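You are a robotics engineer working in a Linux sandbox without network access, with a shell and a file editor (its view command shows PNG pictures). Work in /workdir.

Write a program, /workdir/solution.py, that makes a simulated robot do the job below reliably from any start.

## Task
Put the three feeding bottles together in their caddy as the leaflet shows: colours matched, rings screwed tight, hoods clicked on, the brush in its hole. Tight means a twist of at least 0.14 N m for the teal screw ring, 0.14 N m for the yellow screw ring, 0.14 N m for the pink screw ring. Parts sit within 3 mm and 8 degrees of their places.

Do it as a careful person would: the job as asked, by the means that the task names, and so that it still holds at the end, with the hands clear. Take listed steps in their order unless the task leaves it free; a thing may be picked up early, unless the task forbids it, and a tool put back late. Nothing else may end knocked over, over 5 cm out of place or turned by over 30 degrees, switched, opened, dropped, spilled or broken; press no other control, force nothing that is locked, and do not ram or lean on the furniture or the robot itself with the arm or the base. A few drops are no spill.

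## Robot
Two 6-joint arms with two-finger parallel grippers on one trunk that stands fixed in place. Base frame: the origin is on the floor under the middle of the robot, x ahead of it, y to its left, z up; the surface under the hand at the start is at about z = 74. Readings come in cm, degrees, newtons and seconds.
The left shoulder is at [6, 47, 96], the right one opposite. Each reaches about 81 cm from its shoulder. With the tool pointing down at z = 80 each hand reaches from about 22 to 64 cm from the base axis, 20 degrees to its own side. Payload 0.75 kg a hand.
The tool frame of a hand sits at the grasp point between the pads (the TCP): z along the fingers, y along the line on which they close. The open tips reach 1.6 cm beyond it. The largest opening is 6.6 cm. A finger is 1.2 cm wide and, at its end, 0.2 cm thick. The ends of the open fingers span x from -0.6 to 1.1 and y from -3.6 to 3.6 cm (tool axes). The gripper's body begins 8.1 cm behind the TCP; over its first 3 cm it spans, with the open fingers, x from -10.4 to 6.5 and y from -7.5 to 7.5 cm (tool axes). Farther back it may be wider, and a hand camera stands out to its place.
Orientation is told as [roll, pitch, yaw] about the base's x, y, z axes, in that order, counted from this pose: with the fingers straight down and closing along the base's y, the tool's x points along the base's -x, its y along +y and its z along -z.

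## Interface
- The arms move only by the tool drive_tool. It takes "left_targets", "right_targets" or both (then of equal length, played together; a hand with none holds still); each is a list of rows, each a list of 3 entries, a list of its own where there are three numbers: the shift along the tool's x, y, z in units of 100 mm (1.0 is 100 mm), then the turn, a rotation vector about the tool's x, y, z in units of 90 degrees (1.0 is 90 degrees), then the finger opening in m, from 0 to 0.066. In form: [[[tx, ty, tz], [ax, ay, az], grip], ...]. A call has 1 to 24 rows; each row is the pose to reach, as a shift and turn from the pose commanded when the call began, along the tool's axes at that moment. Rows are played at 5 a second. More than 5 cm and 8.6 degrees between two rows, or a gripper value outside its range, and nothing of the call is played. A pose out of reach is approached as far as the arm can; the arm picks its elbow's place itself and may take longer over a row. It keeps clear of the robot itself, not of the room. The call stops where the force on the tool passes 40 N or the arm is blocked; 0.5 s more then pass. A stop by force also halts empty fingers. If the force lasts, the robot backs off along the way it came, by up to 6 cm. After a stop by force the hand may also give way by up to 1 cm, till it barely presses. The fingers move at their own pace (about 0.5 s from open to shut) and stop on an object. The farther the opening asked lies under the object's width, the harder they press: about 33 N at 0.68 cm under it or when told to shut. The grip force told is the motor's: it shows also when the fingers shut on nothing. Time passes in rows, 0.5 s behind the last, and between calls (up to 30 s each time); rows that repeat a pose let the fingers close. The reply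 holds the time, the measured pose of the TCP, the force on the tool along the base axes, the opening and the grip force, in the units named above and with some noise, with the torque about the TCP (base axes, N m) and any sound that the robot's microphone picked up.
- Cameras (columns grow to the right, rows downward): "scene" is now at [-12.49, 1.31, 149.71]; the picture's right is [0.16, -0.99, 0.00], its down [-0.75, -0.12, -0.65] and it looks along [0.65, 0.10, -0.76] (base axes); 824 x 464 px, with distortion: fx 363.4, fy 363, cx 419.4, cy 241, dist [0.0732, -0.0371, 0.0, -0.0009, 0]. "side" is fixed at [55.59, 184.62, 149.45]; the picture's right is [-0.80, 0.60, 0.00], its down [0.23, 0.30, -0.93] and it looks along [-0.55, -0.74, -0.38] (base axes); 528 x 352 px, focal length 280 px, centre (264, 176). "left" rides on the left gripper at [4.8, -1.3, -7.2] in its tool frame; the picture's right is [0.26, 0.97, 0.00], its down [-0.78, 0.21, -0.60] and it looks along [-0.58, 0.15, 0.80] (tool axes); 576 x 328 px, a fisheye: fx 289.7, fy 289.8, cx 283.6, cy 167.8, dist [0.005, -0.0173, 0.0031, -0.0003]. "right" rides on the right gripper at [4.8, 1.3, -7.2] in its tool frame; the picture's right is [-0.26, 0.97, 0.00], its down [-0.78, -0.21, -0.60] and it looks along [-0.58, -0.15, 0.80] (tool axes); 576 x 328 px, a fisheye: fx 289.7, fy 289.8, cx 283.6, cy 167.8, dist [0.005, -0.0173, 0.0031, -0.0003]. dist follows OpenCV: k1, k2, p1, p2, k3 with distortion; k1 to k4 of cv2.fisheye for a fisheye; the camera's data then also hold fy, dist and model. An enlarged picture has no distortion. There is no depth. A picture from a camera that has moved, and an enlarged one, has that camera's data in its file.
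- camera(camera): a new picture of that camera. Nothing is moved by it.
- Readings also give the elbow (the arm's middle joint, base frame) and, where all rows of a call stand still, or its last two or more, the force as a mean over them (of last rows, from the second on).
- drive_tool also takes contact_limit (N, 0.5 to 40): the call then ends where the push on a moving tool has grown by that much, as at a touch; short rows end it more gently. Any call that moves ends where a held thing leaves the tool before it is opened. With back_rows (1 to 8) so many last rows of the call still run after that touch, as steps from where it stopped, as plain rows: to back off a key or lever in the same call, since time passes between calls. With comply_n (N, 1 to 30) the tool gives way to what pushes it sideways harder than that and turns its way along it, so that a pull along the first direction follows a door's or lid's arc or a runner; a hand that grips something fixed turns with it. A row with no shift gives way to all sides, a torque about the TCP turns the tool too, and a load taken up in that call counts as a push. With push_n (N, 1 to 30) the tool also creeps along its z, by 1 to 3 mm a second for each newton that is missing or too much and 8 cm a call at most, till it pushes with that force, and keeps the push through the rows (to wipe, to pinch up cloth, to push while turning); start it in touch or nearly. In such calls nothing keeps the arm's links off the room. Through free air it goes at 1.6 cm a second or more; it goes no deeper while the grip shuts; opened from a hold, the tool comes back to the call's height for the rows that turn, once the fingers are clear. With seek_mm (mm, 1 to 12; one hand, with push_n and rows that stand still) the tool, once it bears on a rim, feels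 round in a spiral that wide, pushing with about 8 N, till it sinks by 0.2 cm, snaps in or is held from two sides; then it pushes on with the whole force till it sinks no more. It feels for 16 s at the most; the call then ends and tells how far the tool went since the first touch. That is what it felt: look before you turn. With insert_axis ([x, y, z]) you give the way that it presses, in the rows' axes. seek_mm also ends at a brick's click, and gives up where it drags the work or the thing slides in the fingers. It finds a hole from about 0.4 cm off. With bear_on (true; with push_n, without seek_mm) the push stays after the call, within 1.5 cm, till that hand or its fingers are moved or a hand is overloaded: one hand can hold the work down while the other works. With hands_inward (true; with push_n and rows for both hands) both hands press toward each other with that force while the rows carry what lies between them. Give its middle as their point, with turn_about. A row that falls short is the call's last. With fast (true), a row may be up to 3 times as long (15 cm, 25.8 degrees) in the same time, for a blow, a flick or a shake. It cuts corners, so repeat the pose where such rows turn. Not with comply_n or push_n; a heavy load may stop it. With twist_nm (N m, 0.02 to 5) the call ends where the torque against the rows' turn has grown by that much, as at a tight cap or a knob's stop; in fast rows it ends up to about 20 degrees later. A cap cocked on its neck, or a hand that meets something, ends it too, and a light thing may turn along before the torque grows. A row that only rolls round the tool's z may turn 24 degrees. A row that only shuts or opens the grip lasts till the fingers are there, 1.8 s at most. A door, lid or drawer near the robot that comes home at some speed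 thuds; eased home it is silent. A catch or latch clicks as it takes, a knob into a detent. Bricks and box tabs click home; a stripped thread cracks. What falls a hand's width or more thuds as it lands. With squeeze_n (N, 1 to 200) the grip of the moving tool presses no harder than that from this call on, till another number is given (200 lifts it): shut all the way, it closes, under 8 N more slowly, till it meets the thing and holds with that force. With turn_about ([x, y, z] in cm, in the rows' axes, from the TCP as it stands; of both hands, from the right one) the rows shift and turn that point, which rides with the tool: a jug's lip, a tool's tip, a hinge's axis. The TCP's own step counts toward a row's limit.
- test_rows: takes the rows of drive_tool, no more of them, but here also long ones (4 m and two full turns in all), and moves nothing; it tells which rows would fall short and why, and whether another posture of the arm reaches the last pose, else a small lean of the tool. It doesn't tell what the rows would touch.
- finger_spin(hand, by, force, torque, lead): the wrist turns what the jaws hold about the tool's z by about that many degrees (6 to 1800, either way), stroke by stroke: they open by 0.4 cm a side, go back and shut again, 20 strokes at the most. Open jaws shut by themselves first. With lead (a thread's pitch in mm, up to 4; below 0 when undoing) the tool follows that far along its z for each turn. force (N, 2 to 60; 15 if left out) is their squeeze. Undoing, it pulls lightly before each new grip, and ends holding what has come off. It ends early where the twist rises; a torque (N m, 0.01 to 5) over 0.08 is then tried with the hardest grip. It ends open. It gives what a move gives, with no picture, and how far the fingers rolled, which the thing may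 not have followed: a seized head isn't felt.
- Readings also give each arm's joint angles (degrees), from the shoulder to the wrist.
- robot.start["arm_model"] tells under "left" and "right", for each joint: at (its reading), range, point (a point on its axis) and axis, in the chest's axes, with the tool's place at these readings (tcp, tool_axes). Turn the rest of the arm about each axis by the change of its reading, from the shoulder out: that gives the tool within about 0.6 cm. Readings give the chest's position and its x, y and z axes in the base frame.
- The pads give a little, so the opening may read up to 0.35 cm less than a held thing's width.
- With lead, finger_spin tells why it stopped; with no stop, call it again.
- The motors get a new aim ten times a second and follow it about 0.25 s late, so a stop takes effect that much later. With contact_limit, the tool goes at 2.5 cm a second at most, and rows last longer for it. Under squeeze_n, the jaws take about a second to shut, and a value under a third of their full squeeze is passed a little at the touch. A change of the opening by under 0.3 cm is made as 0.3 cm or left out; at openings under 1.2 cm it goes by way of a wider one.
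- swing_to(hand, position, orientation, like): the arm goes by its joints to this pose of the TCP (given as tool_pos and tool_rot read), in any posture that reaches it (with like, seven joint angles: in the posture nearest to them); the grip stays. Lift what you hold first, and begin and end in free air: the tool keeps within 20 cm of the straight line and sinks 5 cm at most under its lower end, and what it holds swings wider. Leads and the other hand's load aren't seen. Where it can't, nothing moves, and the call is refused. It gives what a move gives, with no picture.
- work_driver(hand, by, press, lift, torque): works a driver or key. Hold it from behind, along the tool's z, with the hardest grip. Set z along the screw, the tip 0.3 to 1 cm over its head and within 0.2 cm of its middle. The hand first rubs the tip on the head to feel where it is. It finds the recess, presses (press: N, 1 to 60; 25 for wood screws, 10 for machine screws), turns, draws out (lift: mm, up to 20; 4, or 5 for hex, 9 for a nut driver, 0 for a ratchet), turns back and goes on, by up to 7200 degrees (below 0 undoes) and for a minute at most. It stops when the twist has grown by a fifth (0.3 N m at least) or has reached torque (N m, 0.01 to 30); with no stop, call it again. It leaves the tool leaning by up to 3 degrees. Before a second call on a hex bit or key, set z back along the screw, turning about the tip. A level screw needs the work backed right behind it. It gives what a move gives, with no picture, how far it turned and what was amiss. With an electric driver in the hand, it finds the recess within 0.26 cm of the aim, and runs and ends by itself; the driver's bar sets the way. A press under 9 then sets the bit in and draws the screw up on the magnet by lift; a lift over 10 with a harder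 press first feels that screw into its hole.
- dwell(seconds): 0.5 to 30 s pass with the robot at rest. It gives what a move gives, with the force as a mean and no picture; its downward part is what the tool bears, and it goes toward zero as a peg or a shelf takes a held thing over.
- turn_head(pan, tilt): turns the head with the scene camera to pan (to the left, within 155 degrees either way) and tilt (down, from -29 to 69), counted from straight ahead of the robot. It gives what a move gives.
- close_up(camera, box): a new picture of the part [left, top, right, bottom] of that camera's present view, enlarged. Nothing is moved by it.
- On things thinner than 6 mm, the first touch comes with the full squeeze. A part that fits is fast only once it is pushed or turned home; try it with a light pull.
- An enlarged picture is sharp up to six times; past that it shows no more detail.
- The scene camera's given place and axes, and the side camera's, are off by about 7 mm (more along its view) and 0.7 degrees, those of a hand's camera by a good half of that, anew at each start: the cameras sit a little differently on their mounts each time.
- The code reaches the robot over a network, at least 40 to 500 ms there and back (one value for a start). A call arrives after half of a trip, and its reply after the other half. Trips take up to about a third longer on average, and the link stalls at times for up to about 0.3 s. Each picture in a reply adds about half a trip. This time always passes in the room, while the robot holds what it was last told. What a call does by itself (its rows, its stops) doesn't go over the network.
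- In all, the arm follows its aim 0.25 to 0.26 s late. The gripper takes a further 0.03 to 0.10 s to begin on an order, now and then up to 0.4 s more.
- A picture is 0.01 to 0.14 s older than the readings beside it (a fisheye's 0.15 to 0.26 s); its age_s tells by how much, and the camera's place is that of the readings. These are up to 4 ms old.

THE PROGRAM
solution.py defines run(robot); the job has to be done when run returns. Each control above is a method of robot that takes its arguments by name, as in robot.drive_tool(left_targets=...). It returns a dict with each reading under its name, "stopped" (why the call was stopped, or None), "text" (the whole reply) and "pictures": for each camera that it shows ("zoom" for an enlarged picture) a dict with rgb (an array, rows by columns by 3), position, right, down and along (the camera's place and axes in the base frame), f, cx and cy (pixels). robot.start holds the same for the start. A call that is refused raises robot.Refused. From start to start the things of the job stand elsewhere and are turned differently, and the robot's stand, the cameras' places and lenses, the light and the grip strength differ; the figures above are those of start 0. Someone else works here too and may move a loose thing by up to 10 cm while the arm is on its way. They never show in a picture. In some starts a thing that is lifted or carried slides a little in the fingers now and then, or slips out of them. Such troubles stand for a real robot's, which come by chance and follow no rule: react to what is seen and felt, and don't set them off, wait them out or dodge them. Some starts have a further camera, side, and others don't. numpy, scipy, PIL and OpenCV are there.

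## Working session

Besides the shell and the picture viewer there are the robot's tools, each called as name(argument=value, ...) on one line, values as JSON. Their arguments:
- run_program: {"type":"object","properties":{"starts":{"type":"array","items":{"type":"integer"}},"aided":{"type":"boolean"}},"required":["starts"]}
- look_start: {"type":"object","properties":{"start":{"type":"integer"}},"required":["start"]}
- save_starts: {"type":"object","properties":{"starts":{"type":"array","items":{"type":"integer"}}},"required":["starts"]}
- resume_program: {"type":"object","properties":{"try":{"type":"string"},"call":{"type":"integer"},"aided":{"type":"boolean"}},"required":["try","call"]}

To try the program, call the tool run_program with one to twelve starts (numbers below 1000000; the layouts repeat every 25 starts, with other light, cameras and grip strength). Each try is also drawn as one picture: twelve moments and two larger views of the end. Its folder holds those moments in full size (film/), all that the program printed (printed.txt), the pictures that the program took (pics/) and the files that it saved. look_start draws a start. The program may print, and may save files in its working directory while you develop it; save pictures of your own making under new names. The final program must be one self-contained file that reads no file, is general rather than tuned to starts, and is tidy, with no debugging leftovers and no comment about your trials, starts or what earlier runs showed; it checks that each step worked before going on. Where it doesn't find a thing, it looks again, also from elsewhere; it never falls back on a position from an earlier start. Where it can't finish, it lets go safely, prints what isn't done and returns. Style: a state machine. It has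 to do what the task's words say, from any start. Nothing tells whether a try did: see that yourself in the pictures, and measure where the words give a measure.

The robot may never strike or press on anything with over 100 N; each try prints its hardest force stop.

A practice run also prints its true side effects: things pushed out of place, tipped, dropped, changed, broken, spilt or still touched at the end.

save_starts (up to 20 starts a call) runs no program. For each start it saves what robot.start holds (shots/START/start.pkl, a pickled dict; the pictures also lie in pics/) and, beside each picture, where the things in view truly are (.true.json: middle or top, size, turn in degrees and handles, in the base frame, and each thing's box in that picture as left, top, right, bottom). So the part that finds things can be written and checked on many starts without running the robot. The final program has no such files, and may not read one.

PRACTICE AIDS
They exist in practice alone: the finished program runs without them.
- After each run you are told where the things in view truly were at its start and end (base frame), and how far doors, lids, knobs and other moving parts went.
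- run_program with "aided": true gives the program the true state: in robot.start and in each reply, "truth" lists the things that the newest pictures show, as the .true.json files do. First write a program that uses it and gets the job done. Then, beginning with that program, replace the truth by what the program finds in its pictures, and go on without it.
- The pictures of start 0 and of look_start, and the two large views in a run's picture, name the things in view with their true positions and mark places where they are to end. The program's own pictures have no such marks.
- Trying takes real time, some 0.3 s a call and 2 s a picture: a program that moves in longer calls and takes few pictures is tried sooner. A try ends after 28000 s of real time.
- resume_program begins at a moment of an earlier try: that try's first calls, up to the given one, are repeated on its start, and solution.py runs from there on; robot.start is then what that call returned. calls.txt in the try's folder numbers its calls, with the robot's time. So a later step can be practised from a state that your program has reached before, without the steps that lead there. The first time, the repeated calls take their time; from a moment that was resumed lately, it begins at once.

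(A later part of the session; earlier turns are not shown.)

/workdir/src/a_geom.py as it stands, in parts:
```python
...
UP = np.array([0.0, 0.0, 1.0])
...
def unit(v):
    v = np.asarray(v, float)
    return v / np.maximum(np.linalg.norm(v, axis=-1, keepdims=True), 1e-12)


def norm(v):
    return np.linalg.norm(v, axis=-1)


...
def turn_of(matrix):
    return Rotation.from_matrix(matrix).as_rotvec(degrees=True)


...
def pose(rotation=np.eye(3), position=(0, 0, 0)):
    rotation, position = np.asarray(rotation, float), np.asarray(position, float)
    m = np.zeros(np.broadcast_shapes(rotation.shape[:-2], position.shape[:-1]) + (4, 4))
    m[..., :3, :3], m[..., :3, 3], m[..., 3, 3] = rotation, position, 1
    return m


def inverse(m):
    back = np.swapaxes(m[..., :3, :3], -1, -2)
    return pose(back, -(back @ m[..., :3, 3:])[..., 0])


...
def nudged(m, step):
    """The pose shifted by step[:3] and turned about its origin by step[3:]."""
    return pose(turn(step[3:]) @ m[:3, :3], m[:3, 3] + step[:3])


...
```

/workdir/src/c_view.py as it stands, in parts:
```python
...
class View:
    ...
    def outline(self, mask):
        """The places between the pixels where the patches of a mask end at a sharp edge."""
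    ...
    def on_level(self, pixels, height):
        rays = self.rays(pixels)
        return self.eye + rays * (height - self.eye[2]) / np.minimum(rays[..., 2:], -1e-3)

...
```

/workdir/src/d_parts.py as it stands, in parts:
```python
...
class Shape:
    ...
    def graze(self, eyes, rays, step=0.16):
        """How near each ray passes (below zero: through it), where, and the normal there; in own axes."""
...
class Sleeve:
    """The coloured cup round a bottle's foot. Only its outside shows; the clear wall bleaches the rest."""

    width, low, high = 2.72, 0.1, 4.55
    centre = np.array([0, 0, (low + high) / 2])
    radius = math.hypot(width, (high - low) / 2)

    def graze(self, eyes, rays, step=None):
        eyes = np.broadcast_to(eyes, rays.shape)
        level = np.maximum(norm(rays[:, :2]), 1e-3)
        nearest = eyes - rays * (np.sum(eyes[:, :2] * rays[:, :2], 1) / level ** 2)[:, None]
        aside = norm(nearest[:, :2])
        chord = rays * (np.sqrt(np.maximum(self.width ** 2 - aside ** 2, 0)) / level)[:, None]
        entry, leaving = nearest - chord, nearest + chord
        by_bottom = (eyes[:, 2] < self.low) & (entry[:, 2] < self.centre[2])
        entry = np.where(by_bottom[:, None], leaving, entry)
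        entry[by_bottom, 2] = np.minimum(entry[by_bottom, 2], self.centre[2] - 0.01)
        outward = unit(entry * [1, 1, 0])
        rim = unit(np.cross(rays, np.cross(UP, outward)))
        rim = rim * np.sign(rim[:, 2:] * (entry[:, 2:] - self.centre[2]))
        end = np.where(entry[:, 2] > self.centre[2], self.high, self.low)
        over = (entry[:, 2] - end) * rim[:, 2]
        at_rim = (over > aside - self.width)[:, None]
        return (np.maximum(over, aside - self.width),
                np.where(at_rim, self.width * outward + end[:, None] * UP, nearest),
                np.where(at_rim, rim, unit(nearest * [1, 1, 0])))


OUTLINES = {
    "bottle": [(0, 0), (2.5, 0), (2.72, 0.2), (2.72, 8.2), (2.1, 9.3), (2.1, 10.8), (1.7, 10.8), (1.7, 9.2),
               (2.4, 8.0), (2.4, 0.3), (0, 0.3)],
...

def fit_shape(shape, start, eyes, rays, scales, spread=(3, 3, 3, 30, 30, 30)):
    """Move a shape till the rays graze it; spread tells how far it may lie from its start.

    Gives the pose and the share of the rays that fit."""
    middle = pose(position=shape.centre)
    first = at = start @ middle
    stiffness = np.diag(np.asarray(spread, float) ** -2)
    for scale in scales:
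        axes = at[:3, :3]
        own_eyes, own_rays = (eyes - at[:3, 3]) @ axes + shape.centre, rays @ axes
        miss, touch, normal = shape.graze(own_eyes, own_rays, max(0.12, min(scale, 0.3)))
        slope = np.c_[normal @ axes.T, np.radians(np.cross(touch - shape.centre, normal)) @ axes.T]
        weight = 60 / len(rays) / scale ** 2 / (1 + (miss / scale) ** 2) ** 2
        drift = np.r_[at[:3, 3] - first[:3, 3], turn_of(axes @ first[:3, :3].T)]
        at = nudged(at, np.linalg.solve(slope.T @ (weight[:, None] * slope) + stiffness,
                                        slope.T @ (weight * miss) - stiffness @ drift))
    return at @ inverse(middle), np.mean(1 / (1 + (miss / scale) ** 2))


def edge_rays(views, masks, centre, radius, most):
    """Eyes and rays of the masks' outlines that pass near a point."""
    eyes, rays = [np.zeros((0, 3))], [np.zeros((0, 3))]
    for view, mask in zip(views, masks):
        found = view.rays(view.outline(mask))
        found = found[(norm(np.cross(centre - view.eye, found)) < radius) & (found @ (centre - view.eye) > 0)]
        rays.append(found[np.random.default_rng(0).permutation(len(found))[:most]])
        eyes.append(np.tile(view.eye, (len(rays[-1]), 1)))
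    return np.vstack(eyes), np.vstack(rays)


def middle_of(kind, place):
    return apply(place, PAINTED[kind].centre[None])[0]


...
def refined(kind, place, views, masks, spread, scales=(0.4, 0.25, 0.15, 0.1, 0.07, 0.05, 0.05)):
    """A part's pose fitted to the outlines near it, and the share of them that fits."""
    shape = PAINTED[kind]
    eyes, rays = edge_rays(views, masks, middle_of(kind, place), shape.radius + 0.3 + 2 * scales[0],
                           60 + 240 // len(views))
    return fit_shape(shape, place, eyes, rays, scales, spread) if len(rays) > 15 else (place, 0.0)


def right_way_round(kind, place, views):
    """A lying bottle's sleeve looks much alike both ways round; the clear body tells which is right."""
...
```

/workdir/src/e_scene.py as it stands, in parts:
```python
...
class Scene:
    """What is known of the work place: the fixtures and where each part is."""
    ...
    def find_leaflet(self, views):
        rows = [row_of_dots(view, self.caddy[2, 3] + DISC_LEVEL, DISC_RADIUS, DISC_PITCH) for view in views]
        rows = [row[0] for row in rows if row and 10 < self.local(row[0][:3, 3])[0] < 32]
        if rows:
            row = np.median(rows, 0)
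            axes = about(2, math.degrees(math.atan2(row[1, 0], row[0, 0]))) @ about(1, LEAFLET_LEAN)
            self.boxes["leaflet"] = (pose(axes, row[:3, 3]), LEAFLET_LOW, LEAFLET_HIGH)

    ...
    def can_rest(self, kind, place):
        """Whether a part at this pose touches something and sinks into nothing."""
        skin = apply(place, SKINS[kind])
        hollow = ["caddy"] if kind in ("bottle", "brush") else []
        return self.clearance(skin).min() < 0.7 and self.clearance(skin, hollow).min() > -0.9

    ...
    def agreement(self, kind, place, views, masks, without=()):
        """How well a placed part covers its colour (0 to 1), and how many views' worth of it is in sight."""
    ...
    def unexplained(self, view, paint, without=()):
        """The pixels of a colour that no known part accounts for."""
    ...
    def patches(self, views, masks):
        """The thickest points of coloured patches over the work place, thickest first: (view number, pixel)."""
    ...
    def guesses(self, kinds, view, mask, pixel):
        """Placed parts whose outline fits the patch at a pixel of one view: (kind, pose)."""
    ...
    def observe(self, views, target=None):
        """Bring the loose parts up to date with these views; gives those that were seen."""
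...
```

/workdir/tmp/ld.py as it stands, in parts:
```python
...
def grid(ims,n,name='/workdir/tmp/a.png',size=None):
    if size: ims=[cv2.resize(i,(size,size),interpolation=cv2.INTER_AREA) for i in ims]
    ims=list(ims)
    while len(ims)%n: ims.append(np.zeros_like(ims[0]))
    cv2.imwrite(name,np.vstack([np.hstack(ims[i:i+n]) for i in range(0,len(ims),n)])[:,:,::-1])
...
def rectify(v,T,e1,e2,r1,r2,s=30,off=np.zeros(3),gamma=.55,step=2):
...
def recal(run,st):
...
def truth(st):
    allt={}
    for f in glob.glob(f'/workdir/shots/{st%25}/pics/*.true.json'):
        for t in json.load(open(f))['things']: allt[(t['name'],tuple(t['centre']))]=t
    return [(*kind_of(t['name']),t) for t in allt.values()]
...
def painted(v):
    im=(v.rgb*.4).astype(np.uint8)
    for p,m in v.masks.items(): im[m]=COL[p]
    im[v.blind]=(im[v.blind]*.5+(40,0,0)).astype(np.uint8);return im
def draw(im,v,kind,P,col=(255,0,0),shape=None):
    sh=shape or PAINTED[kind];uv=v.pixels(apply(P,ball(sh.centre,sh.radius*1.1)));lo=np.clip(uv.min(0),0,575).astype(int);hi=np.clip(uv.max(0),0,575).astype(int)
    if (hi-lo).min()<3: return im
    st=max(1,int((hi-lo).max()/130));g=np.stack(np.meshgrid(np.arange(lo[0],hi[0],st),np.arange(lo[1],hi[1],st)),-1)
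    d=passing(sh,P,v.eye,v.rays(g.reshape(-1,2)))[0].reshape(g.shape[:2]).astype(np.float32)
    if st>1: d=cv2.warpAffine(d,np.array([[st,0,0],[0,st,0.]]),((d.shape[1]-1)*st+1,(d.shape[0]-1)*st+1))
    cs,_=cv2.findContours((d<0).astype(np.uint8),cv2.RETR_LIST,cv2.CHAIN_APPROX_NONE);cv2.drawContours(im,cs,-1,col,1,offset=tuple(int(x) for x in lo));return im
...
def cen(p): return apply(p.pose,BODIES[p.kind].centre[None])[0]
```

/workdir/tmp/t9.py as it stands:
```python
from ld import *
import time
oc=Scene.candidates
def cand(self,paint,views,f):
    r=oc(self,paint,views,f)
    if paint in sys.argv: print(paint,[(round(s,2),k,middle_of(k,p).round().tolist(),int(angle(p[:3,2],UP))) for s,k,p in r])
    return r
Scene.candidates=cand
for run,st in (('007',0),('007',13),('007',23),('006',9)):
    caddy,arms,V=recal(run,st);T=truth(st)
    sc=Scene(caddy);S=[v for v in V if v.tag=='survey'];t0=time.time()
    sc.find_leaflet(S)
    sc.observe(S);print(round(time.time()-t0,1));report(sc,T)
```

View /workdir/tmp/a.png

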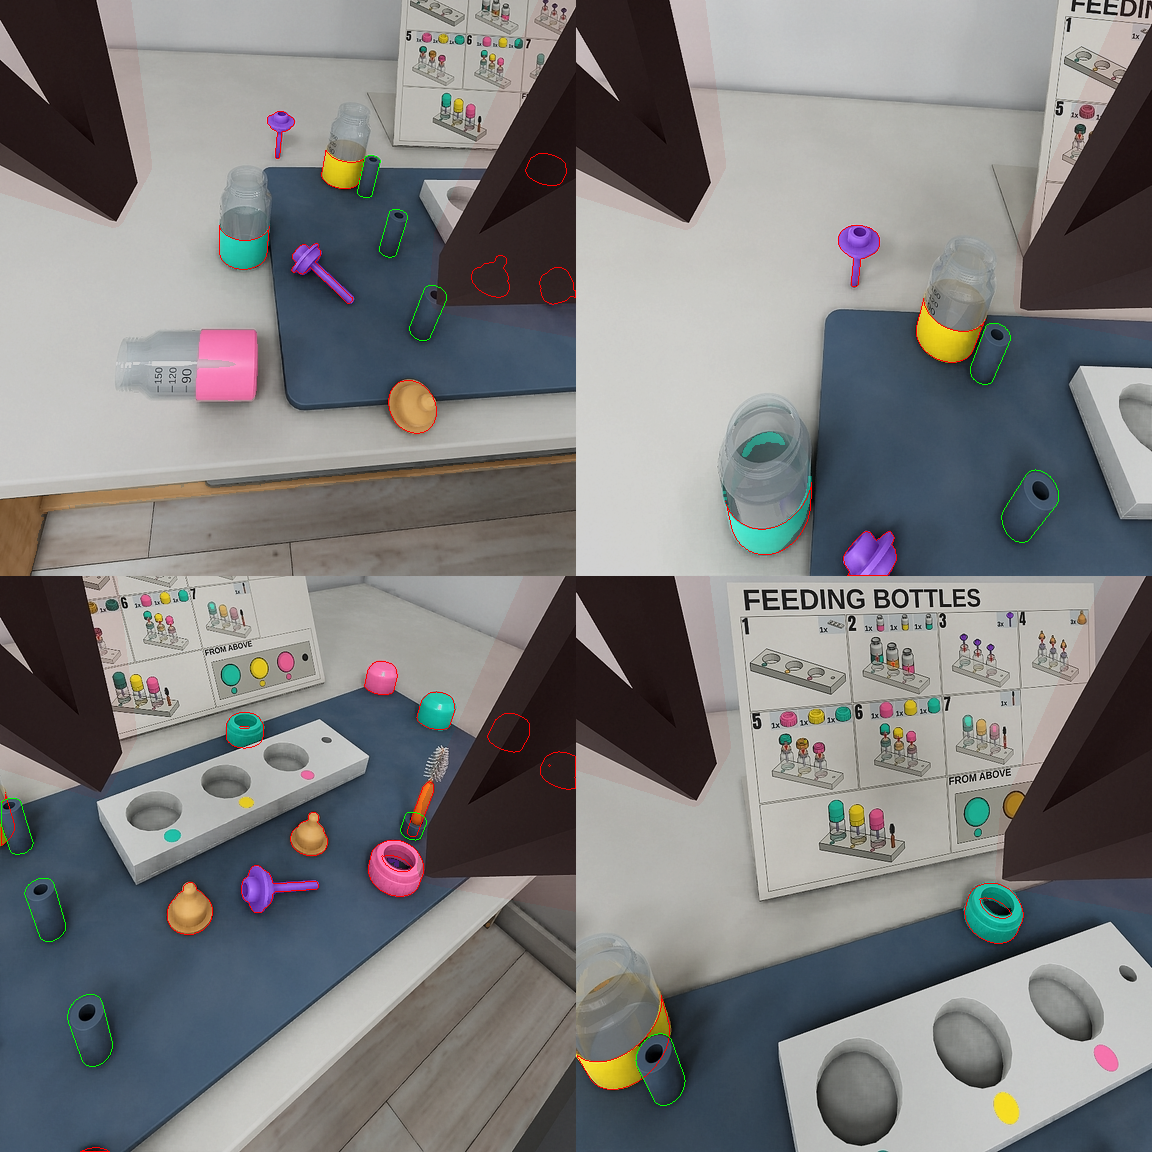

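```bash
cd /workdir/tmp; export OMP_NUM_THREADS=1 OPENBLAS_NUM_THREADS=1; cat > t10.py <<'E'
from ld import *
caddy,arms,V=recal('006',9);T=truth(9)
sc=Scene(caddy);S=[v for v in V if v.tag=='survey']
sc.find_leaflet(S)
sc.observe(S)
masks=[sc.unexplained(v,'pink') for v in S]
ims=[]
for n,px in sc.patches(S,masks):
    print(n,px,S[n].on_level(px,77))
    for k,P in sc.guesses(['bottle','ring','hood'],S[n],masks[n],px):
        P2,share=refined(k,P,S,masks,spread=(3,3,.6,10,10,10))
        P3=right_way_round(k,P2,S)
        print(' ',k,middle_of(k,P),P[:3,2],middle_of(k,P2),P2[:3,2],share,sc.agreement(k,P2,S,masks),sc.can_rest(k,P2),P3[:3,2],sc.can_rest(k,P3))
        ims.append(draw(painted(S[n]),S[n],k,P2))
grid(ims[:4],2)
E
python3 t10.py
```

```text
7 [ 96. 275.] [ 73.52 -21.58  77.  ]
  bottle [ 72.72 -23.11  76.69] [-0.94 -0.3   0.15] [ 72.84 -23.07  76.57] [-0.93 -0.32  0.15] 0.1498737539550678 (np.float64(0.5978636139440395), np.float64(2.5056349956806745)) False [-0.93 -0.32  0.15] False
  ring [ 74.86 -21.79  75.35] [-0.12  0.03  0.99] [ 74.67 -21.61  75.66] [-0.17  0.05  0.99] 0.16832879 (np.float64(1.0), np.float64(1.0535357191694064)) False [-0.17  0.05  0.99] False
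  ring [ 74.59 -21.6   75.35] [ 0.12 -0.05 -0.99] [ 74.5  -21.53  75.54] [ 0.19 -0.1  -0.98] 0.18424565 (np.float64(1.0), np.float64(1.1533374391373488)) False [ 0.19 -0.1  -0.98] False
  ring [ 73.7  -21.37  76.58] [-0.07  1.   -0.04] [ 73.35 -21.32  76.9 ] [-0.11  0.99 -0.06] 0.1930462 (np.float64(0.9408537523297161), np.float64(1.9978975801981567)) False [-0.11  0.99 -0.06] False
5 [398. 353.] [ 73.86 -20.54  77.  ]
  bottle [ 76.35 -18.4   76.32] [0.   0.01 1.  ] [ 75.8  -18.59  76.82] [-0.03  0.02  1.  ] 0.14341737832777415 (np.float64(1.0), np.float64(1.0674540266809005)) False [-0.03  0.02  1.  ] False
  bottle [ 73.03 -18.8   76.7 ] [-0.98  0.16  0.07] [ 72.79 -18.9   76.89] [-0.98  0.18  0.07] 0.15531450857871787 (np.float64(0.5364719454271548), np.float64(2.350270008026363)) False [-0.98  0.18  0.07] False
  ring [ 75.45 -20.03  75.34] [-0.05 -0.    1.  ] [ 75.28 -20.1   75.58] [-0.05  0.02  1.  ] 0.15884821 (np.float64(1.0), np.float64(1.1185890718835232)) False [-0.05  0.02  1.  ] False
  ring [ 75.1  -19.92  75.34] [ 0.04  0.01 -1.  ] [ 74.95 -20.09  75.5 ] [ 0.14  0.06 -0.99] 0.16980198 (np.float64(1.0), np.float64(1.0791324962700868)) False [ 0.14  0.06 -0.99] False
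  ring [ 74.07 -20.77  76.58] [ 0.08 -1.    0.02] [ 73.81 -20.85  76.61] [ 0.06 -1.   -0.02] 0.1507836 (np.float64(1.0), np.float64(1.7604681014443686)) False [ 0.06 -1.   -0.02] False
0 [337. 194.] [32.48 39.54 77.  ]
  bottle [34.26 40.4  76.72] [-0.05 -1.   -0.06] [34.84 40.47 75.59] [ 0.02 -0.99 -0.12] 0.547222841777183 (np.float64(0.9035087719298245), np.float64(1.0)) False [-0.02  0.99  0.12] False
  ring [34.1  39.56 76.71] [0.01 1.   0.08] [33.85 39.58 77.17] [0.01 1.   0.07] 0.37446174 (np.float64(0.8141025641025641), np.float64(1.0)) True [0.01 1.   0.07] True
  hood [34.13 40.31 76.65] [0.01 1.   0.08] [33.68 40.52 77.54] [-0.02  0.99  0.14] 0.48306698 (np.float64(0.8648648648648649), np.float64(1.0)) False [-0.02  0.99  0.14] False
4 [357. 464.] [ 75.02 -20.31  77.  ]
  bottle [ 74.48 -18.41  76.71] [-0.97  0.23 -0.09] [ 74.01 -18.57  76.82] [-0.97  0.21 -0.12] 0.1831725994204769 (np.float64(0.544790416222319), np.float64(1.8740490901450761)) False [-0.97  0.21 -0.12] False
  ring [ 75.48 -20.13  76.6 ] [-0.84 -0.52  0.11] [ 75.22 -20.18  76.67] [-0.83 -0.54  0.15] 0.2113912 (np.float64(1.0), np.float64(0.7818674284232309)) False [-0.83 -0.54  0.15] False
2 [289. 488.] [ 74.3  -23.37  77.  ]
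  ring [ 76.37 -25.35  75.33] [-0.03  0.05  1.  ] [ 76.29 -25.08  75.44] [-0.08  0.03  1.  ] 0.18572026 (np.float64(1.0), np.float64(0.5017106549364614)) False [-0.08  0.03  1.  ] False
  ring [ 75.44 -24.12  76.6 ] [ 0.66 -0.75 -0.05] [ 75.23 -23.96  76.73] [ 0.66 -0.74 -0.1 ] 0.18515682 (np.float64(1.0), np.float64(0.34381340573339536)) False [ 0.66 -0.74 -0.1 ] False
7 [365.  24.] [49.5 -6.5 77. ]
  bottle [50.71 -4.15 77.33] [-0.01 -0.05  1.  ] [50.35 -4.11 77.47] [ 0.09 -0.06  0.99] 0.13188102663623918 (np.float64(0.15144575516291725), np.float64(2.216772591676542)) True [ 0.09 -0.06  0.99] True
  bottle [46.97 -7.3  77.72] [ 0.7  -0.71  0.02] [46.78 -7.36 77.77] [ 0.73 -0.68 -0.01] 0.1398448724111496 (np.float64(0.06753062375615547), np.float64(2.551741581184385)) True [-0.73  0.68  0.01] False
  ring [49.26 -6.27 76.33] [0.15 0.23 0.96] [49.31 -6.27 76.17] [0.2  0.23 0.95] 0.18464293 (np.float64(0.12858585216877036), np.float64(1.278174026331187)) False [0.2  0.23 0.95] False
  ring [49.28 -5.8  76.33] [-0.03 -0.25 -0.97] [49.38 -5.87 76.38] [-0.05 -0.27 -0.96] 0.3024849 (np.float64(0.1778892991802351), np.float64(1.1831794894323628)) False [-0.05 -0.27 -0.96] False
  ring [49.15 -6.05 77.57] [ 0.01 -1.   -0.02] [49.43 -6.14 77.55] [ 0.1  -0.99 -0.06] 0.23389384 (np.float64(0.14043771820582424), np.float64(2.2169604988173437)) False [ 0.1  -0.99 -0.06] False
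3 [44. 92.] [49.46 -7.43 77.  ]
  bottle [ 49.85 -10.3   77.32] [-0.04  0.32  0.95] [ 49.9  -10.22  77.38] [-0.15  0.32  0.94] 0.18009855392690505 (np.float64(0.18021178654041434), np.float64(1.9162472150913141)) True [-0.15  0.32  0.94] True
  ring [49.6  -7.61 76.34] [ 0.01 -0.08  1.  ] [49.72 -7.43 76.53] [ 0.02 -0.06  1.  ] 0.330546 (np.float64(0.13101652328974692), np.float64(0.8978256079936544)) False [ 0.02 -0.06  1.  ] False
  ring [49.7  -8.18 76.34] [-0.01  0.08 -1.  ] [49.9  -8.33 76.17] [ 0.09  0.08 -0.99] 0.40980962 (np.float64(0.34906372684660897), np.float64(0.7012530578640372)) False [ 0.09  0.08 -0.99] False
  ring [49.4  -7.28 77.58] [ 0.   -1.   -0.09] [49.42 -7.23 77.67] [ 0.05 -1.   -0.09] 0.29204705 (np.float64(0.12605868941306236), np.float64(2.206542430477686)) False [ 0.05 -1.   -0.09] False
0 [105. 462.] [77.91 -1.94 77.  ]
  ring [79.4  -2.49 76.58] [ 0.4  -0.91 -0.14] [78.81 -2.09 76.89] [ 0.39 -0.9  -0.16] 0.32609433 (np.float64(1.0), np.float64(0.29817351598173514)) False [ 0.39 -0.9  -0.16] False
2 [422. 465.] [77.65 -0.75 77.  ]
  bottle [77.34  1.84 76.7 ] [-0.85  0.53  0.04] [77.1   1.89 76.84] [-0.85  0.53  0.08] 0.14501846779102662 (np.float64(1.0), np.float64(0.6724767345619367)) False [-0.85  0.53  0.08] False
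  ring [79.63 -1.71 75.34] [-0.03  0.02  1.  ] [79.51 -1.68 75.46] [-0.07  0.02  1.  ] 0.23341969 (np.float64(1.0), np.float64(0.48753121537862687)) False [-0.07  0.02  1.  ] False
  ring [78.07 -1.02 76.57] [-0.59  0.81 -0.01] [78.15 -0.9  76.69] [-0.56  0.83 -0.01] 0.2104755 (np.float64(1.0), np.float64(0.4161156108200901)) False [-0.56  0.83 -0.01] False
3 [275. 328.] [75.51 -0.04 77.  ]
  bottle [79.71 -1.26 76.31] [-0.21  0.04  0.98] [79.71 -0.87 76.24] [-0.19  0.03  0.98] 0.09474396493836941 (np.float64(1.0), np.float64(0.4185772518080211)) False [-0.19  0.03  0.98] False
  bottle [74.63  2.16 76.7 ] [-0.93  0.32  0.16] [75.16  1.92 76.5 ] [-0.94  0.31  0.11] 0.17825866810389548 (np.float64(0.827386830579637), np.float64(0.9318284483871904)) False [-0.94  0.31  0.11] False
  ring [77.31 -0.95 75.34] [ 0.04 -0.    1.  ] [77.07 -0.36 75.86] [ 0.03 -0.04  1.  ] 0.17953052 (np.float64(1.0), np.float64(0.33505088762896185)) False [ 0.03 -0.04  1.  ] False
  ring [76.99 -0.74 75.36] [-0.01 -0.02 -1.  ] [77.02 -0.48 75.54] [ 0.04 -0.05 -1.  ] 0.19797955 (np.float64(1.0), np.float64(0.30104861623925383)) False [ 0.04 -0.05 -1.  ] False
  ring [75.98 -0.08 76.59] [-0.71  0.7   0.03] [75.88  0.14 76.77] [-0.69  0.72  0.03] 0.19698204 (np.float64(1.0), np.float64(0.5368595990415915)) False [-0.69  0.72  0.03] False
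6 [166. 478.] [77.83  2.99 77.  ]
  bottle [77.62  0.31 76.7 ] [-0.83 -0.56  0.1 ] [77.53  0.35 76.54] [-0.83 -0.55  0.13] 0.13330339103077932 (np.float64(1.0), np.float64(0.5303548278195456)) False [-0.83 -0.55  0.13] False
  ring [78.01  3.31 76.56] [-0.57 -0.82 -0.02] [78.42  3.37 76.43] [-0.57 -0.82 -0.06] 0.21208856 (np.float64(1.0), np.float64(0.20231875329368365)) False [-0.57 -0.82 -0.06] False
7 [324. 339.] [75.53  2.34 77.  ]
  bottle [74.88 -0.12 76.71] [ 0.39 -0.92 -0.  ] [74.6  -0.19 76.93] [ 0.39 -0.92 -0.04] 0.13810014084899622 (np.float64(0.5041594341960112), np.float64(0.8503382209913558)) False [-0.39  0.92  0.04] False
  ring [77.31  3.19 75.34] [ 0.05 -0.02  1.  ] [77.09  2.68 75.8 ] [ 0.05 -0.02  1.  ] 0.17881726 (np.float64(1.0), np.float64(0.21607881985240476)) False [ 0.05 -0.02  1.  ] False
  ring [77.01  3.01 75.35] [-0.01  0.05 -1.  ] [77.04  2.76 75.6 ] [ 0.06  0.05 -1.  ] 0.22376586 (np.float64(1.0), np.float64(0.21244451690160251)) False [ 0.06  0.05 -1.  ] False
  ring [75.92  2.61 76.59] [-0.66 -0.75  0.02] [75.66  2.59 76.7 ] [-0.58 -0.81  0.08] 0.20385802 (np.float64(1.0), np.float64(0.1962454184790949)) False [-0.58 -0.81  0.08] False
```

```bash
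cd /workdir/tmp; export OMP_NUM_THREADS=1 OPENBLAS_NUM_THREADS=1; cat > t10.py <<'E'
from ld import *
caddy,arms,V=recal('006',9);T=truth(9)
print([t for k,c,t in T if k=='bottle'])
sc=Scene(caddy);S=[v for v in V if v.tag=='survey']
masks=[v.masks['pink'] for v in S]
ims=[];v=S[0]
for k,P in sc.guesses(['bottle'],v,masks[0],np.array([337,194.])):
    P2,share=refined(k,P,S,masks,spread=(3,3,.6,10,10,10))
    for Q in (P,P2):
        im=draw(v.rgb.copy(),v,k,Q,(0,0,255))
        for p in v.outline(masks[0]).astype(int): im[p[1],p[0]]=(0,255,0)
        ims.append(cv2.resize(im[130:290,300:480],None,fx=4,fy=4,interpolation=cv2.INTER_NEAREST))
print(v.eye)
grid(ims[:4],2)
E
python3 t10.py
```

```text
[{'name': 'teal feeding bottle', 'centre': [49.2, 38.5, 79.4], 'size': [5.4, 5.4, 10.8], 'yaw': 180.0, 'tilt': 0, 'foot_top_z': [74.0, 84.8], 'box': [421, 195, 445, 225]}, {'name': 'yellow feeding bottle', 'centre': [62.0, 24.5, 80.4], 'size': [5.4, 5.4, 10.8], 'yaw': -161.0, 'tilt': 0, 'foot_top_z': [75.0, 85.8], 'box': [289, 207, 329, 280]}, {'name': 'pink feeding bottle', 'centre': [34.6, 43.5, 76.6], 'size': [5.4, 5.4, 10.8], 'yaw': -3.0, 'tilt': 90, 'foot_top_z': [72.9, 80.4], 'box': [443, 67, 514, 127]}]
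[ 12.72  41.09 112.19]
```

View /workdir/tmp/a.png

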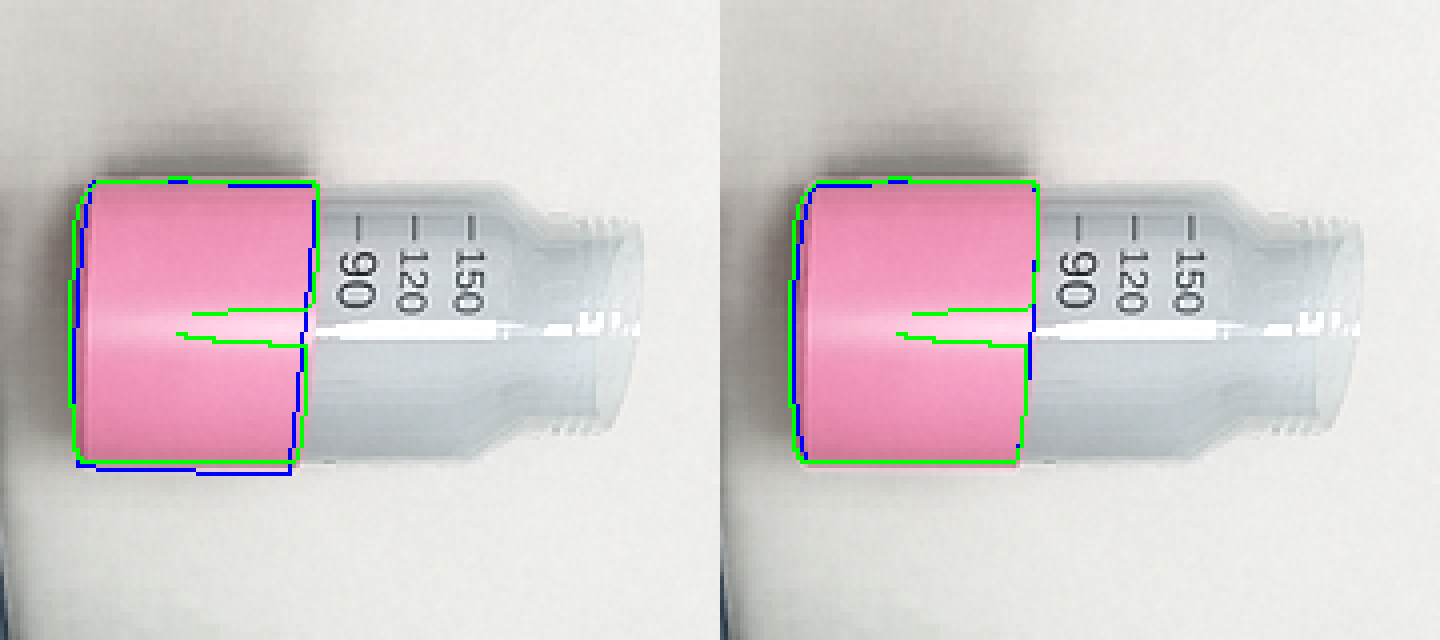

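```bash
cd /workdir/tmp; export OMP_NUM_THREADS=1 OPENBLAS_NUM_THREADS=1; cat > t10.py <<'E'
from ld import *
caddy,arms,V=recal('007',0);T=truth(0)
sc=Scene(caddy);S=[v for v in V if v.tag=='survey']
sc.find_leaflet(S);sc.observe(S)
ims=[]
for v in V:
    if isinstance(v.tag,dict) and v.tag['name'] in('bottle','hood'):
        k=v.tag['name'];p=min([p for p in sc.parts if p.kind==k],key=lambda p:norm(cen(p)-v.tag['centre']))
        W=S+[v]
        P,sh=refined(k,p.pose,W,[w.masks[p.paint] for w in W],(1,1,1,.1,.1,.1))
        print(k,P[:3,3],P[:3,2],sh,v.eye,v.tag['centre'])
        c=P[:3,3].copy();e=unit(np.cross(v.eye-c,UP))
        ims.append(rectify(v,pose(np.eye(3),c),e,UP,(-3.5,3.5),(-1,6),s=100,step=.5,gamma=.8))
grid(ims,2)
E
python3 t10.py
```

```text
bottle [39.96 35.42 74.91] [0.03 0.02 1.  ] 0.5779605641006448 [29.96 55.59 79.53] [40.5, 35.3, 80.4]
```

View /workdir/tmp/a.png

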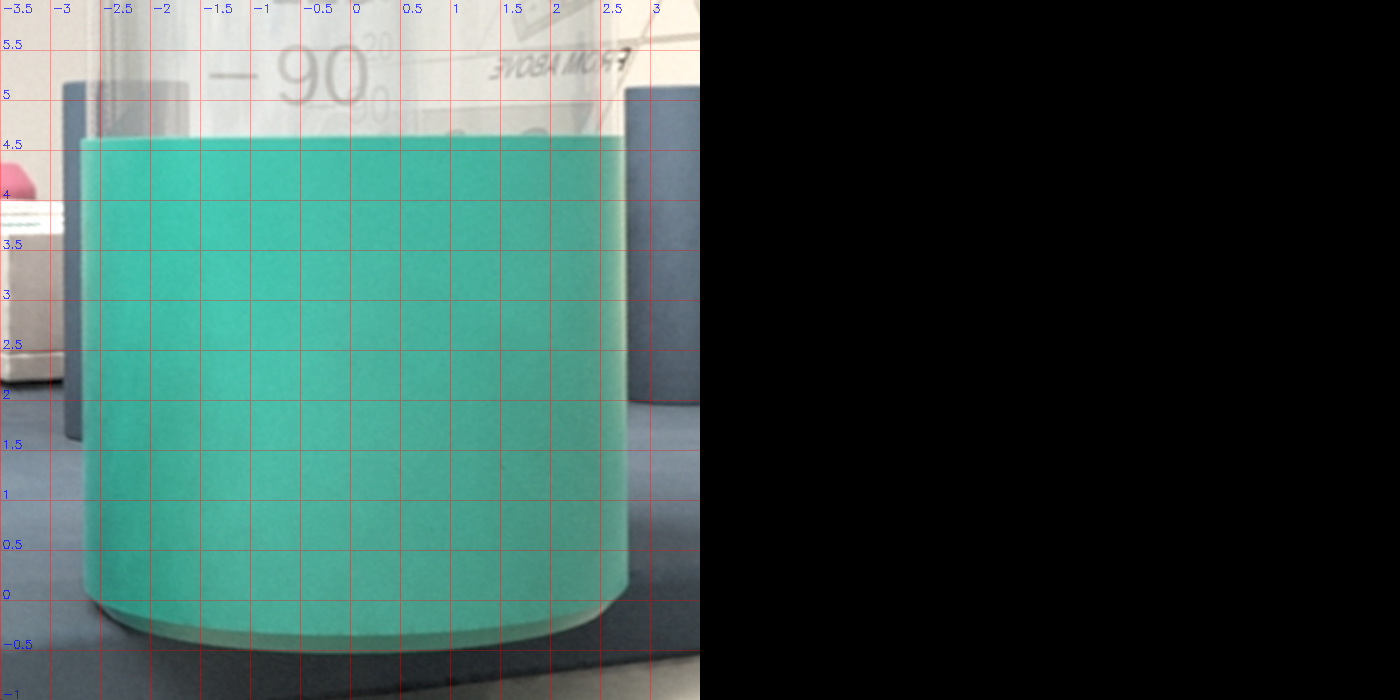

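```bash
cd /workdir; python3 - <<'E'
import re
p='src/d_parts.py';s=open(p).read()
old=s[s.index('def fit_shape'):s.index('def edge_rays')]
new='''def fit_shape(shape, start, eyes, rays, scales, spread=(3, 3, 3, 30, 30, 30)):
    """Move a shape till the rays graze it; spread tells how far it may lie from its start.

    All outlines may lie a pixel or so too far in or out. Gives the pose and the share of the rays that fit."""
    middle = pose(position=shape.centre)
    first = at = start @ middle
    stiffness = np.diag(np.r_[spread, 0.0015] ** -2)
    for scale in scales:
        axes = at[:3, :3]
        own_eyes, own_rays = (eyes - at[:3, 3]) @ axes + shape.centre, rays @ axes
        miss, touch, normal = shape.graze(own_eyes, own_rays, max(0.12, min(scale, 0.3)))
        slope = np.c_[normal @ axes.T, np.radians(np.cross(touch - shape.centre, normal)) @ axes.T,
                      norm(touch - own_eyes)]
        weight = 60 / len(rays) / scale ** 2 / (1 + (miss / scale) ** 2) ** 2
        drift = np.r_[at[:3, 3] - first[:3, 3], turn_of(axes @ first[:3, :3].T), 0]
        at = nudged(at, np.linalg.solve(slope.T @ (weight[:, None] * slope) + stiffness,
                                        slope.T @ (weight * miss) - stiffness @ drift)[:6])
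    return at @ inverse(middle), np.mean(1 / (1 + (miss / scale) ** 2))


'''
s=s.replace(old,new).replace("width, low, high = 2.72, 0.1, 4.55","width, low, high = 2.7, 0.05, 4.58")
s=s.replace('[(0, 0), (2.5, 0), (2.72, 0.2), (2.72, 8.2)','[(0, 0), (2.5, 0), (2.7, 0.2), (2.7, 8.2)')
open(p,'w').write(s)
E
cd tmp; export OMP_NUM_THREADS=1 OPENBLAS_NUM_THREADS=1; python3 t9.py
```

```text
9.0
teal bottle: [ 0.23  0.12 -1.24] 1/0; yellow bottle: [-0.37  0.39  0.02] 0/0; pink bottle: [-0.43  0.3   0.16] 1/0; purple vent: [-0.48  0.32  0.04] 0/0; purple vent: [-0.3   0.36  0.02] 83/84; purple vent: [-0.55  0.33  0.01] 74/75; tan teat: [-0.53  0.25  0.01] 1/0; tan teat: [-0.34  0.17 -0.07] 0/0; tan teat: [-0.29  0.22 -0.03] 1/0; teal ring: [-0.23  0.28  0.24] 2/0; yellow ring: [-0.23  0.14  0.23] 2/0; pink ring: [-0.23  0.23  0.3 ] 2/0; teal hood: [-1.2  -0.08  0.59] 173/0; yellow hood: [-0.09  0.25  0.19] 8/0; pink hood: [-0.14  0.34  0.1 ] 2/0; orange brush: [-0.44  0.01 -0.06] 3/0
7.5
teal bottle: [-0.72  0.44  0.15] 1/0; yellow bottle: [-0.63  0.67  0.06] 1/0; pink bottle: [-0.62  0.43  0.12] 0/0; purple vent: [-0.64  0.33  0.11] 3/0; purple vent: [-0.51  0.32  0.06] 85/85; purple vent: [-0.54  0.7  -0.05] 76/76; tan teat: [-0.36  0.45  0.01] 1/0; tan teat: [-0.59  0.44  0.05] 1/0; tan teat: [-0.23  0.45 -0.44] 1/0; teal ring: [ 0.06  0.62 -0.07] 1/0; yellow ring: [-0.04  0.36 -0.06] 2/0; pink ring: [-0.07  0.43  0.06] 5/0; teal hood: [-0.28  0.32  0.02] 17/19; yellow hood: [-0.06  0.37  0.09] 13/13; pink hood: [-0.23  0.64  0.06] 1/0; orange brush: [-0.25  0.39 -0.1 ] 0/0
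8.7
teal bottle: [ 0.28  0.42 -0.01] 1/0; yellow bottle: [0.26 0.57 0.11] 4/0; pink bottle: [ 0.32  0.69 -0.06] 1/0; purple vent: [ 0.04  0.33 -0.  ] 75/76; purple vent: [-0.06  0.39  0.43] 63/66; purple vent: [ 0.36  0.5  -0.02] 76/76; tan teat: [ 0.17  0.37 -0.08] 2/0; tan teat: [0.31 0.45 0.01] 2/0; tan teat: [0.64 0.54 0.27] 10/26; teal ring: [0.56 0.69 0.13] 3/0; yellow ring: [ 0.9   0.44 -0.02] 1/0; pink ring: [0.55 0.52 0.13] 4/0; teal hood: [0.64 0.56 0.  ] 3/0; yellow hood: [0.42 0.41 0.03] 3/0; pink hood: [0.66 0.62 0.21] 1/0; orange brush: [ 0.38  0.35 -0.18] 1/0
7.4
teal bottle: [-0.09 -0.02  0.08] 0/0; yellow bottle: [-0.03 -0.03 -0.03] 1/0; pink bottle: [-0.32  0.07  0.16] 84/90; purple vent: [-0.14 -0.01  0.16] 1/0; purple vent: [-0.13  0.08 -0.07] 74/76; purple vent: [-0.23 -0.03 -0.02] 75/76; tan teat: [ 0.36 -0.03 -0.5 ] 14/23; tan teat: [-0.19 -0.07 -0.02] 1/0; tan teat: [-0.19 -0.08 -0.03] 1/0; teal ring: [-0.22 -0.05  0.09] 4/0; yellow ring: [-0.31 -0.05  0.16] 6/0; pink ring: [-0.19 -0.02  0.05] 5/0; teal hood: [-0.24 -0.02 -0.01] 1/0; yellow hood: [-0.19 -0.04 -0.07] 3/0; pink hood: [-0.25 -0.13  0.  ] 1/0; orange brush: [-0.22 -0.08 -0.13] 0/0
```

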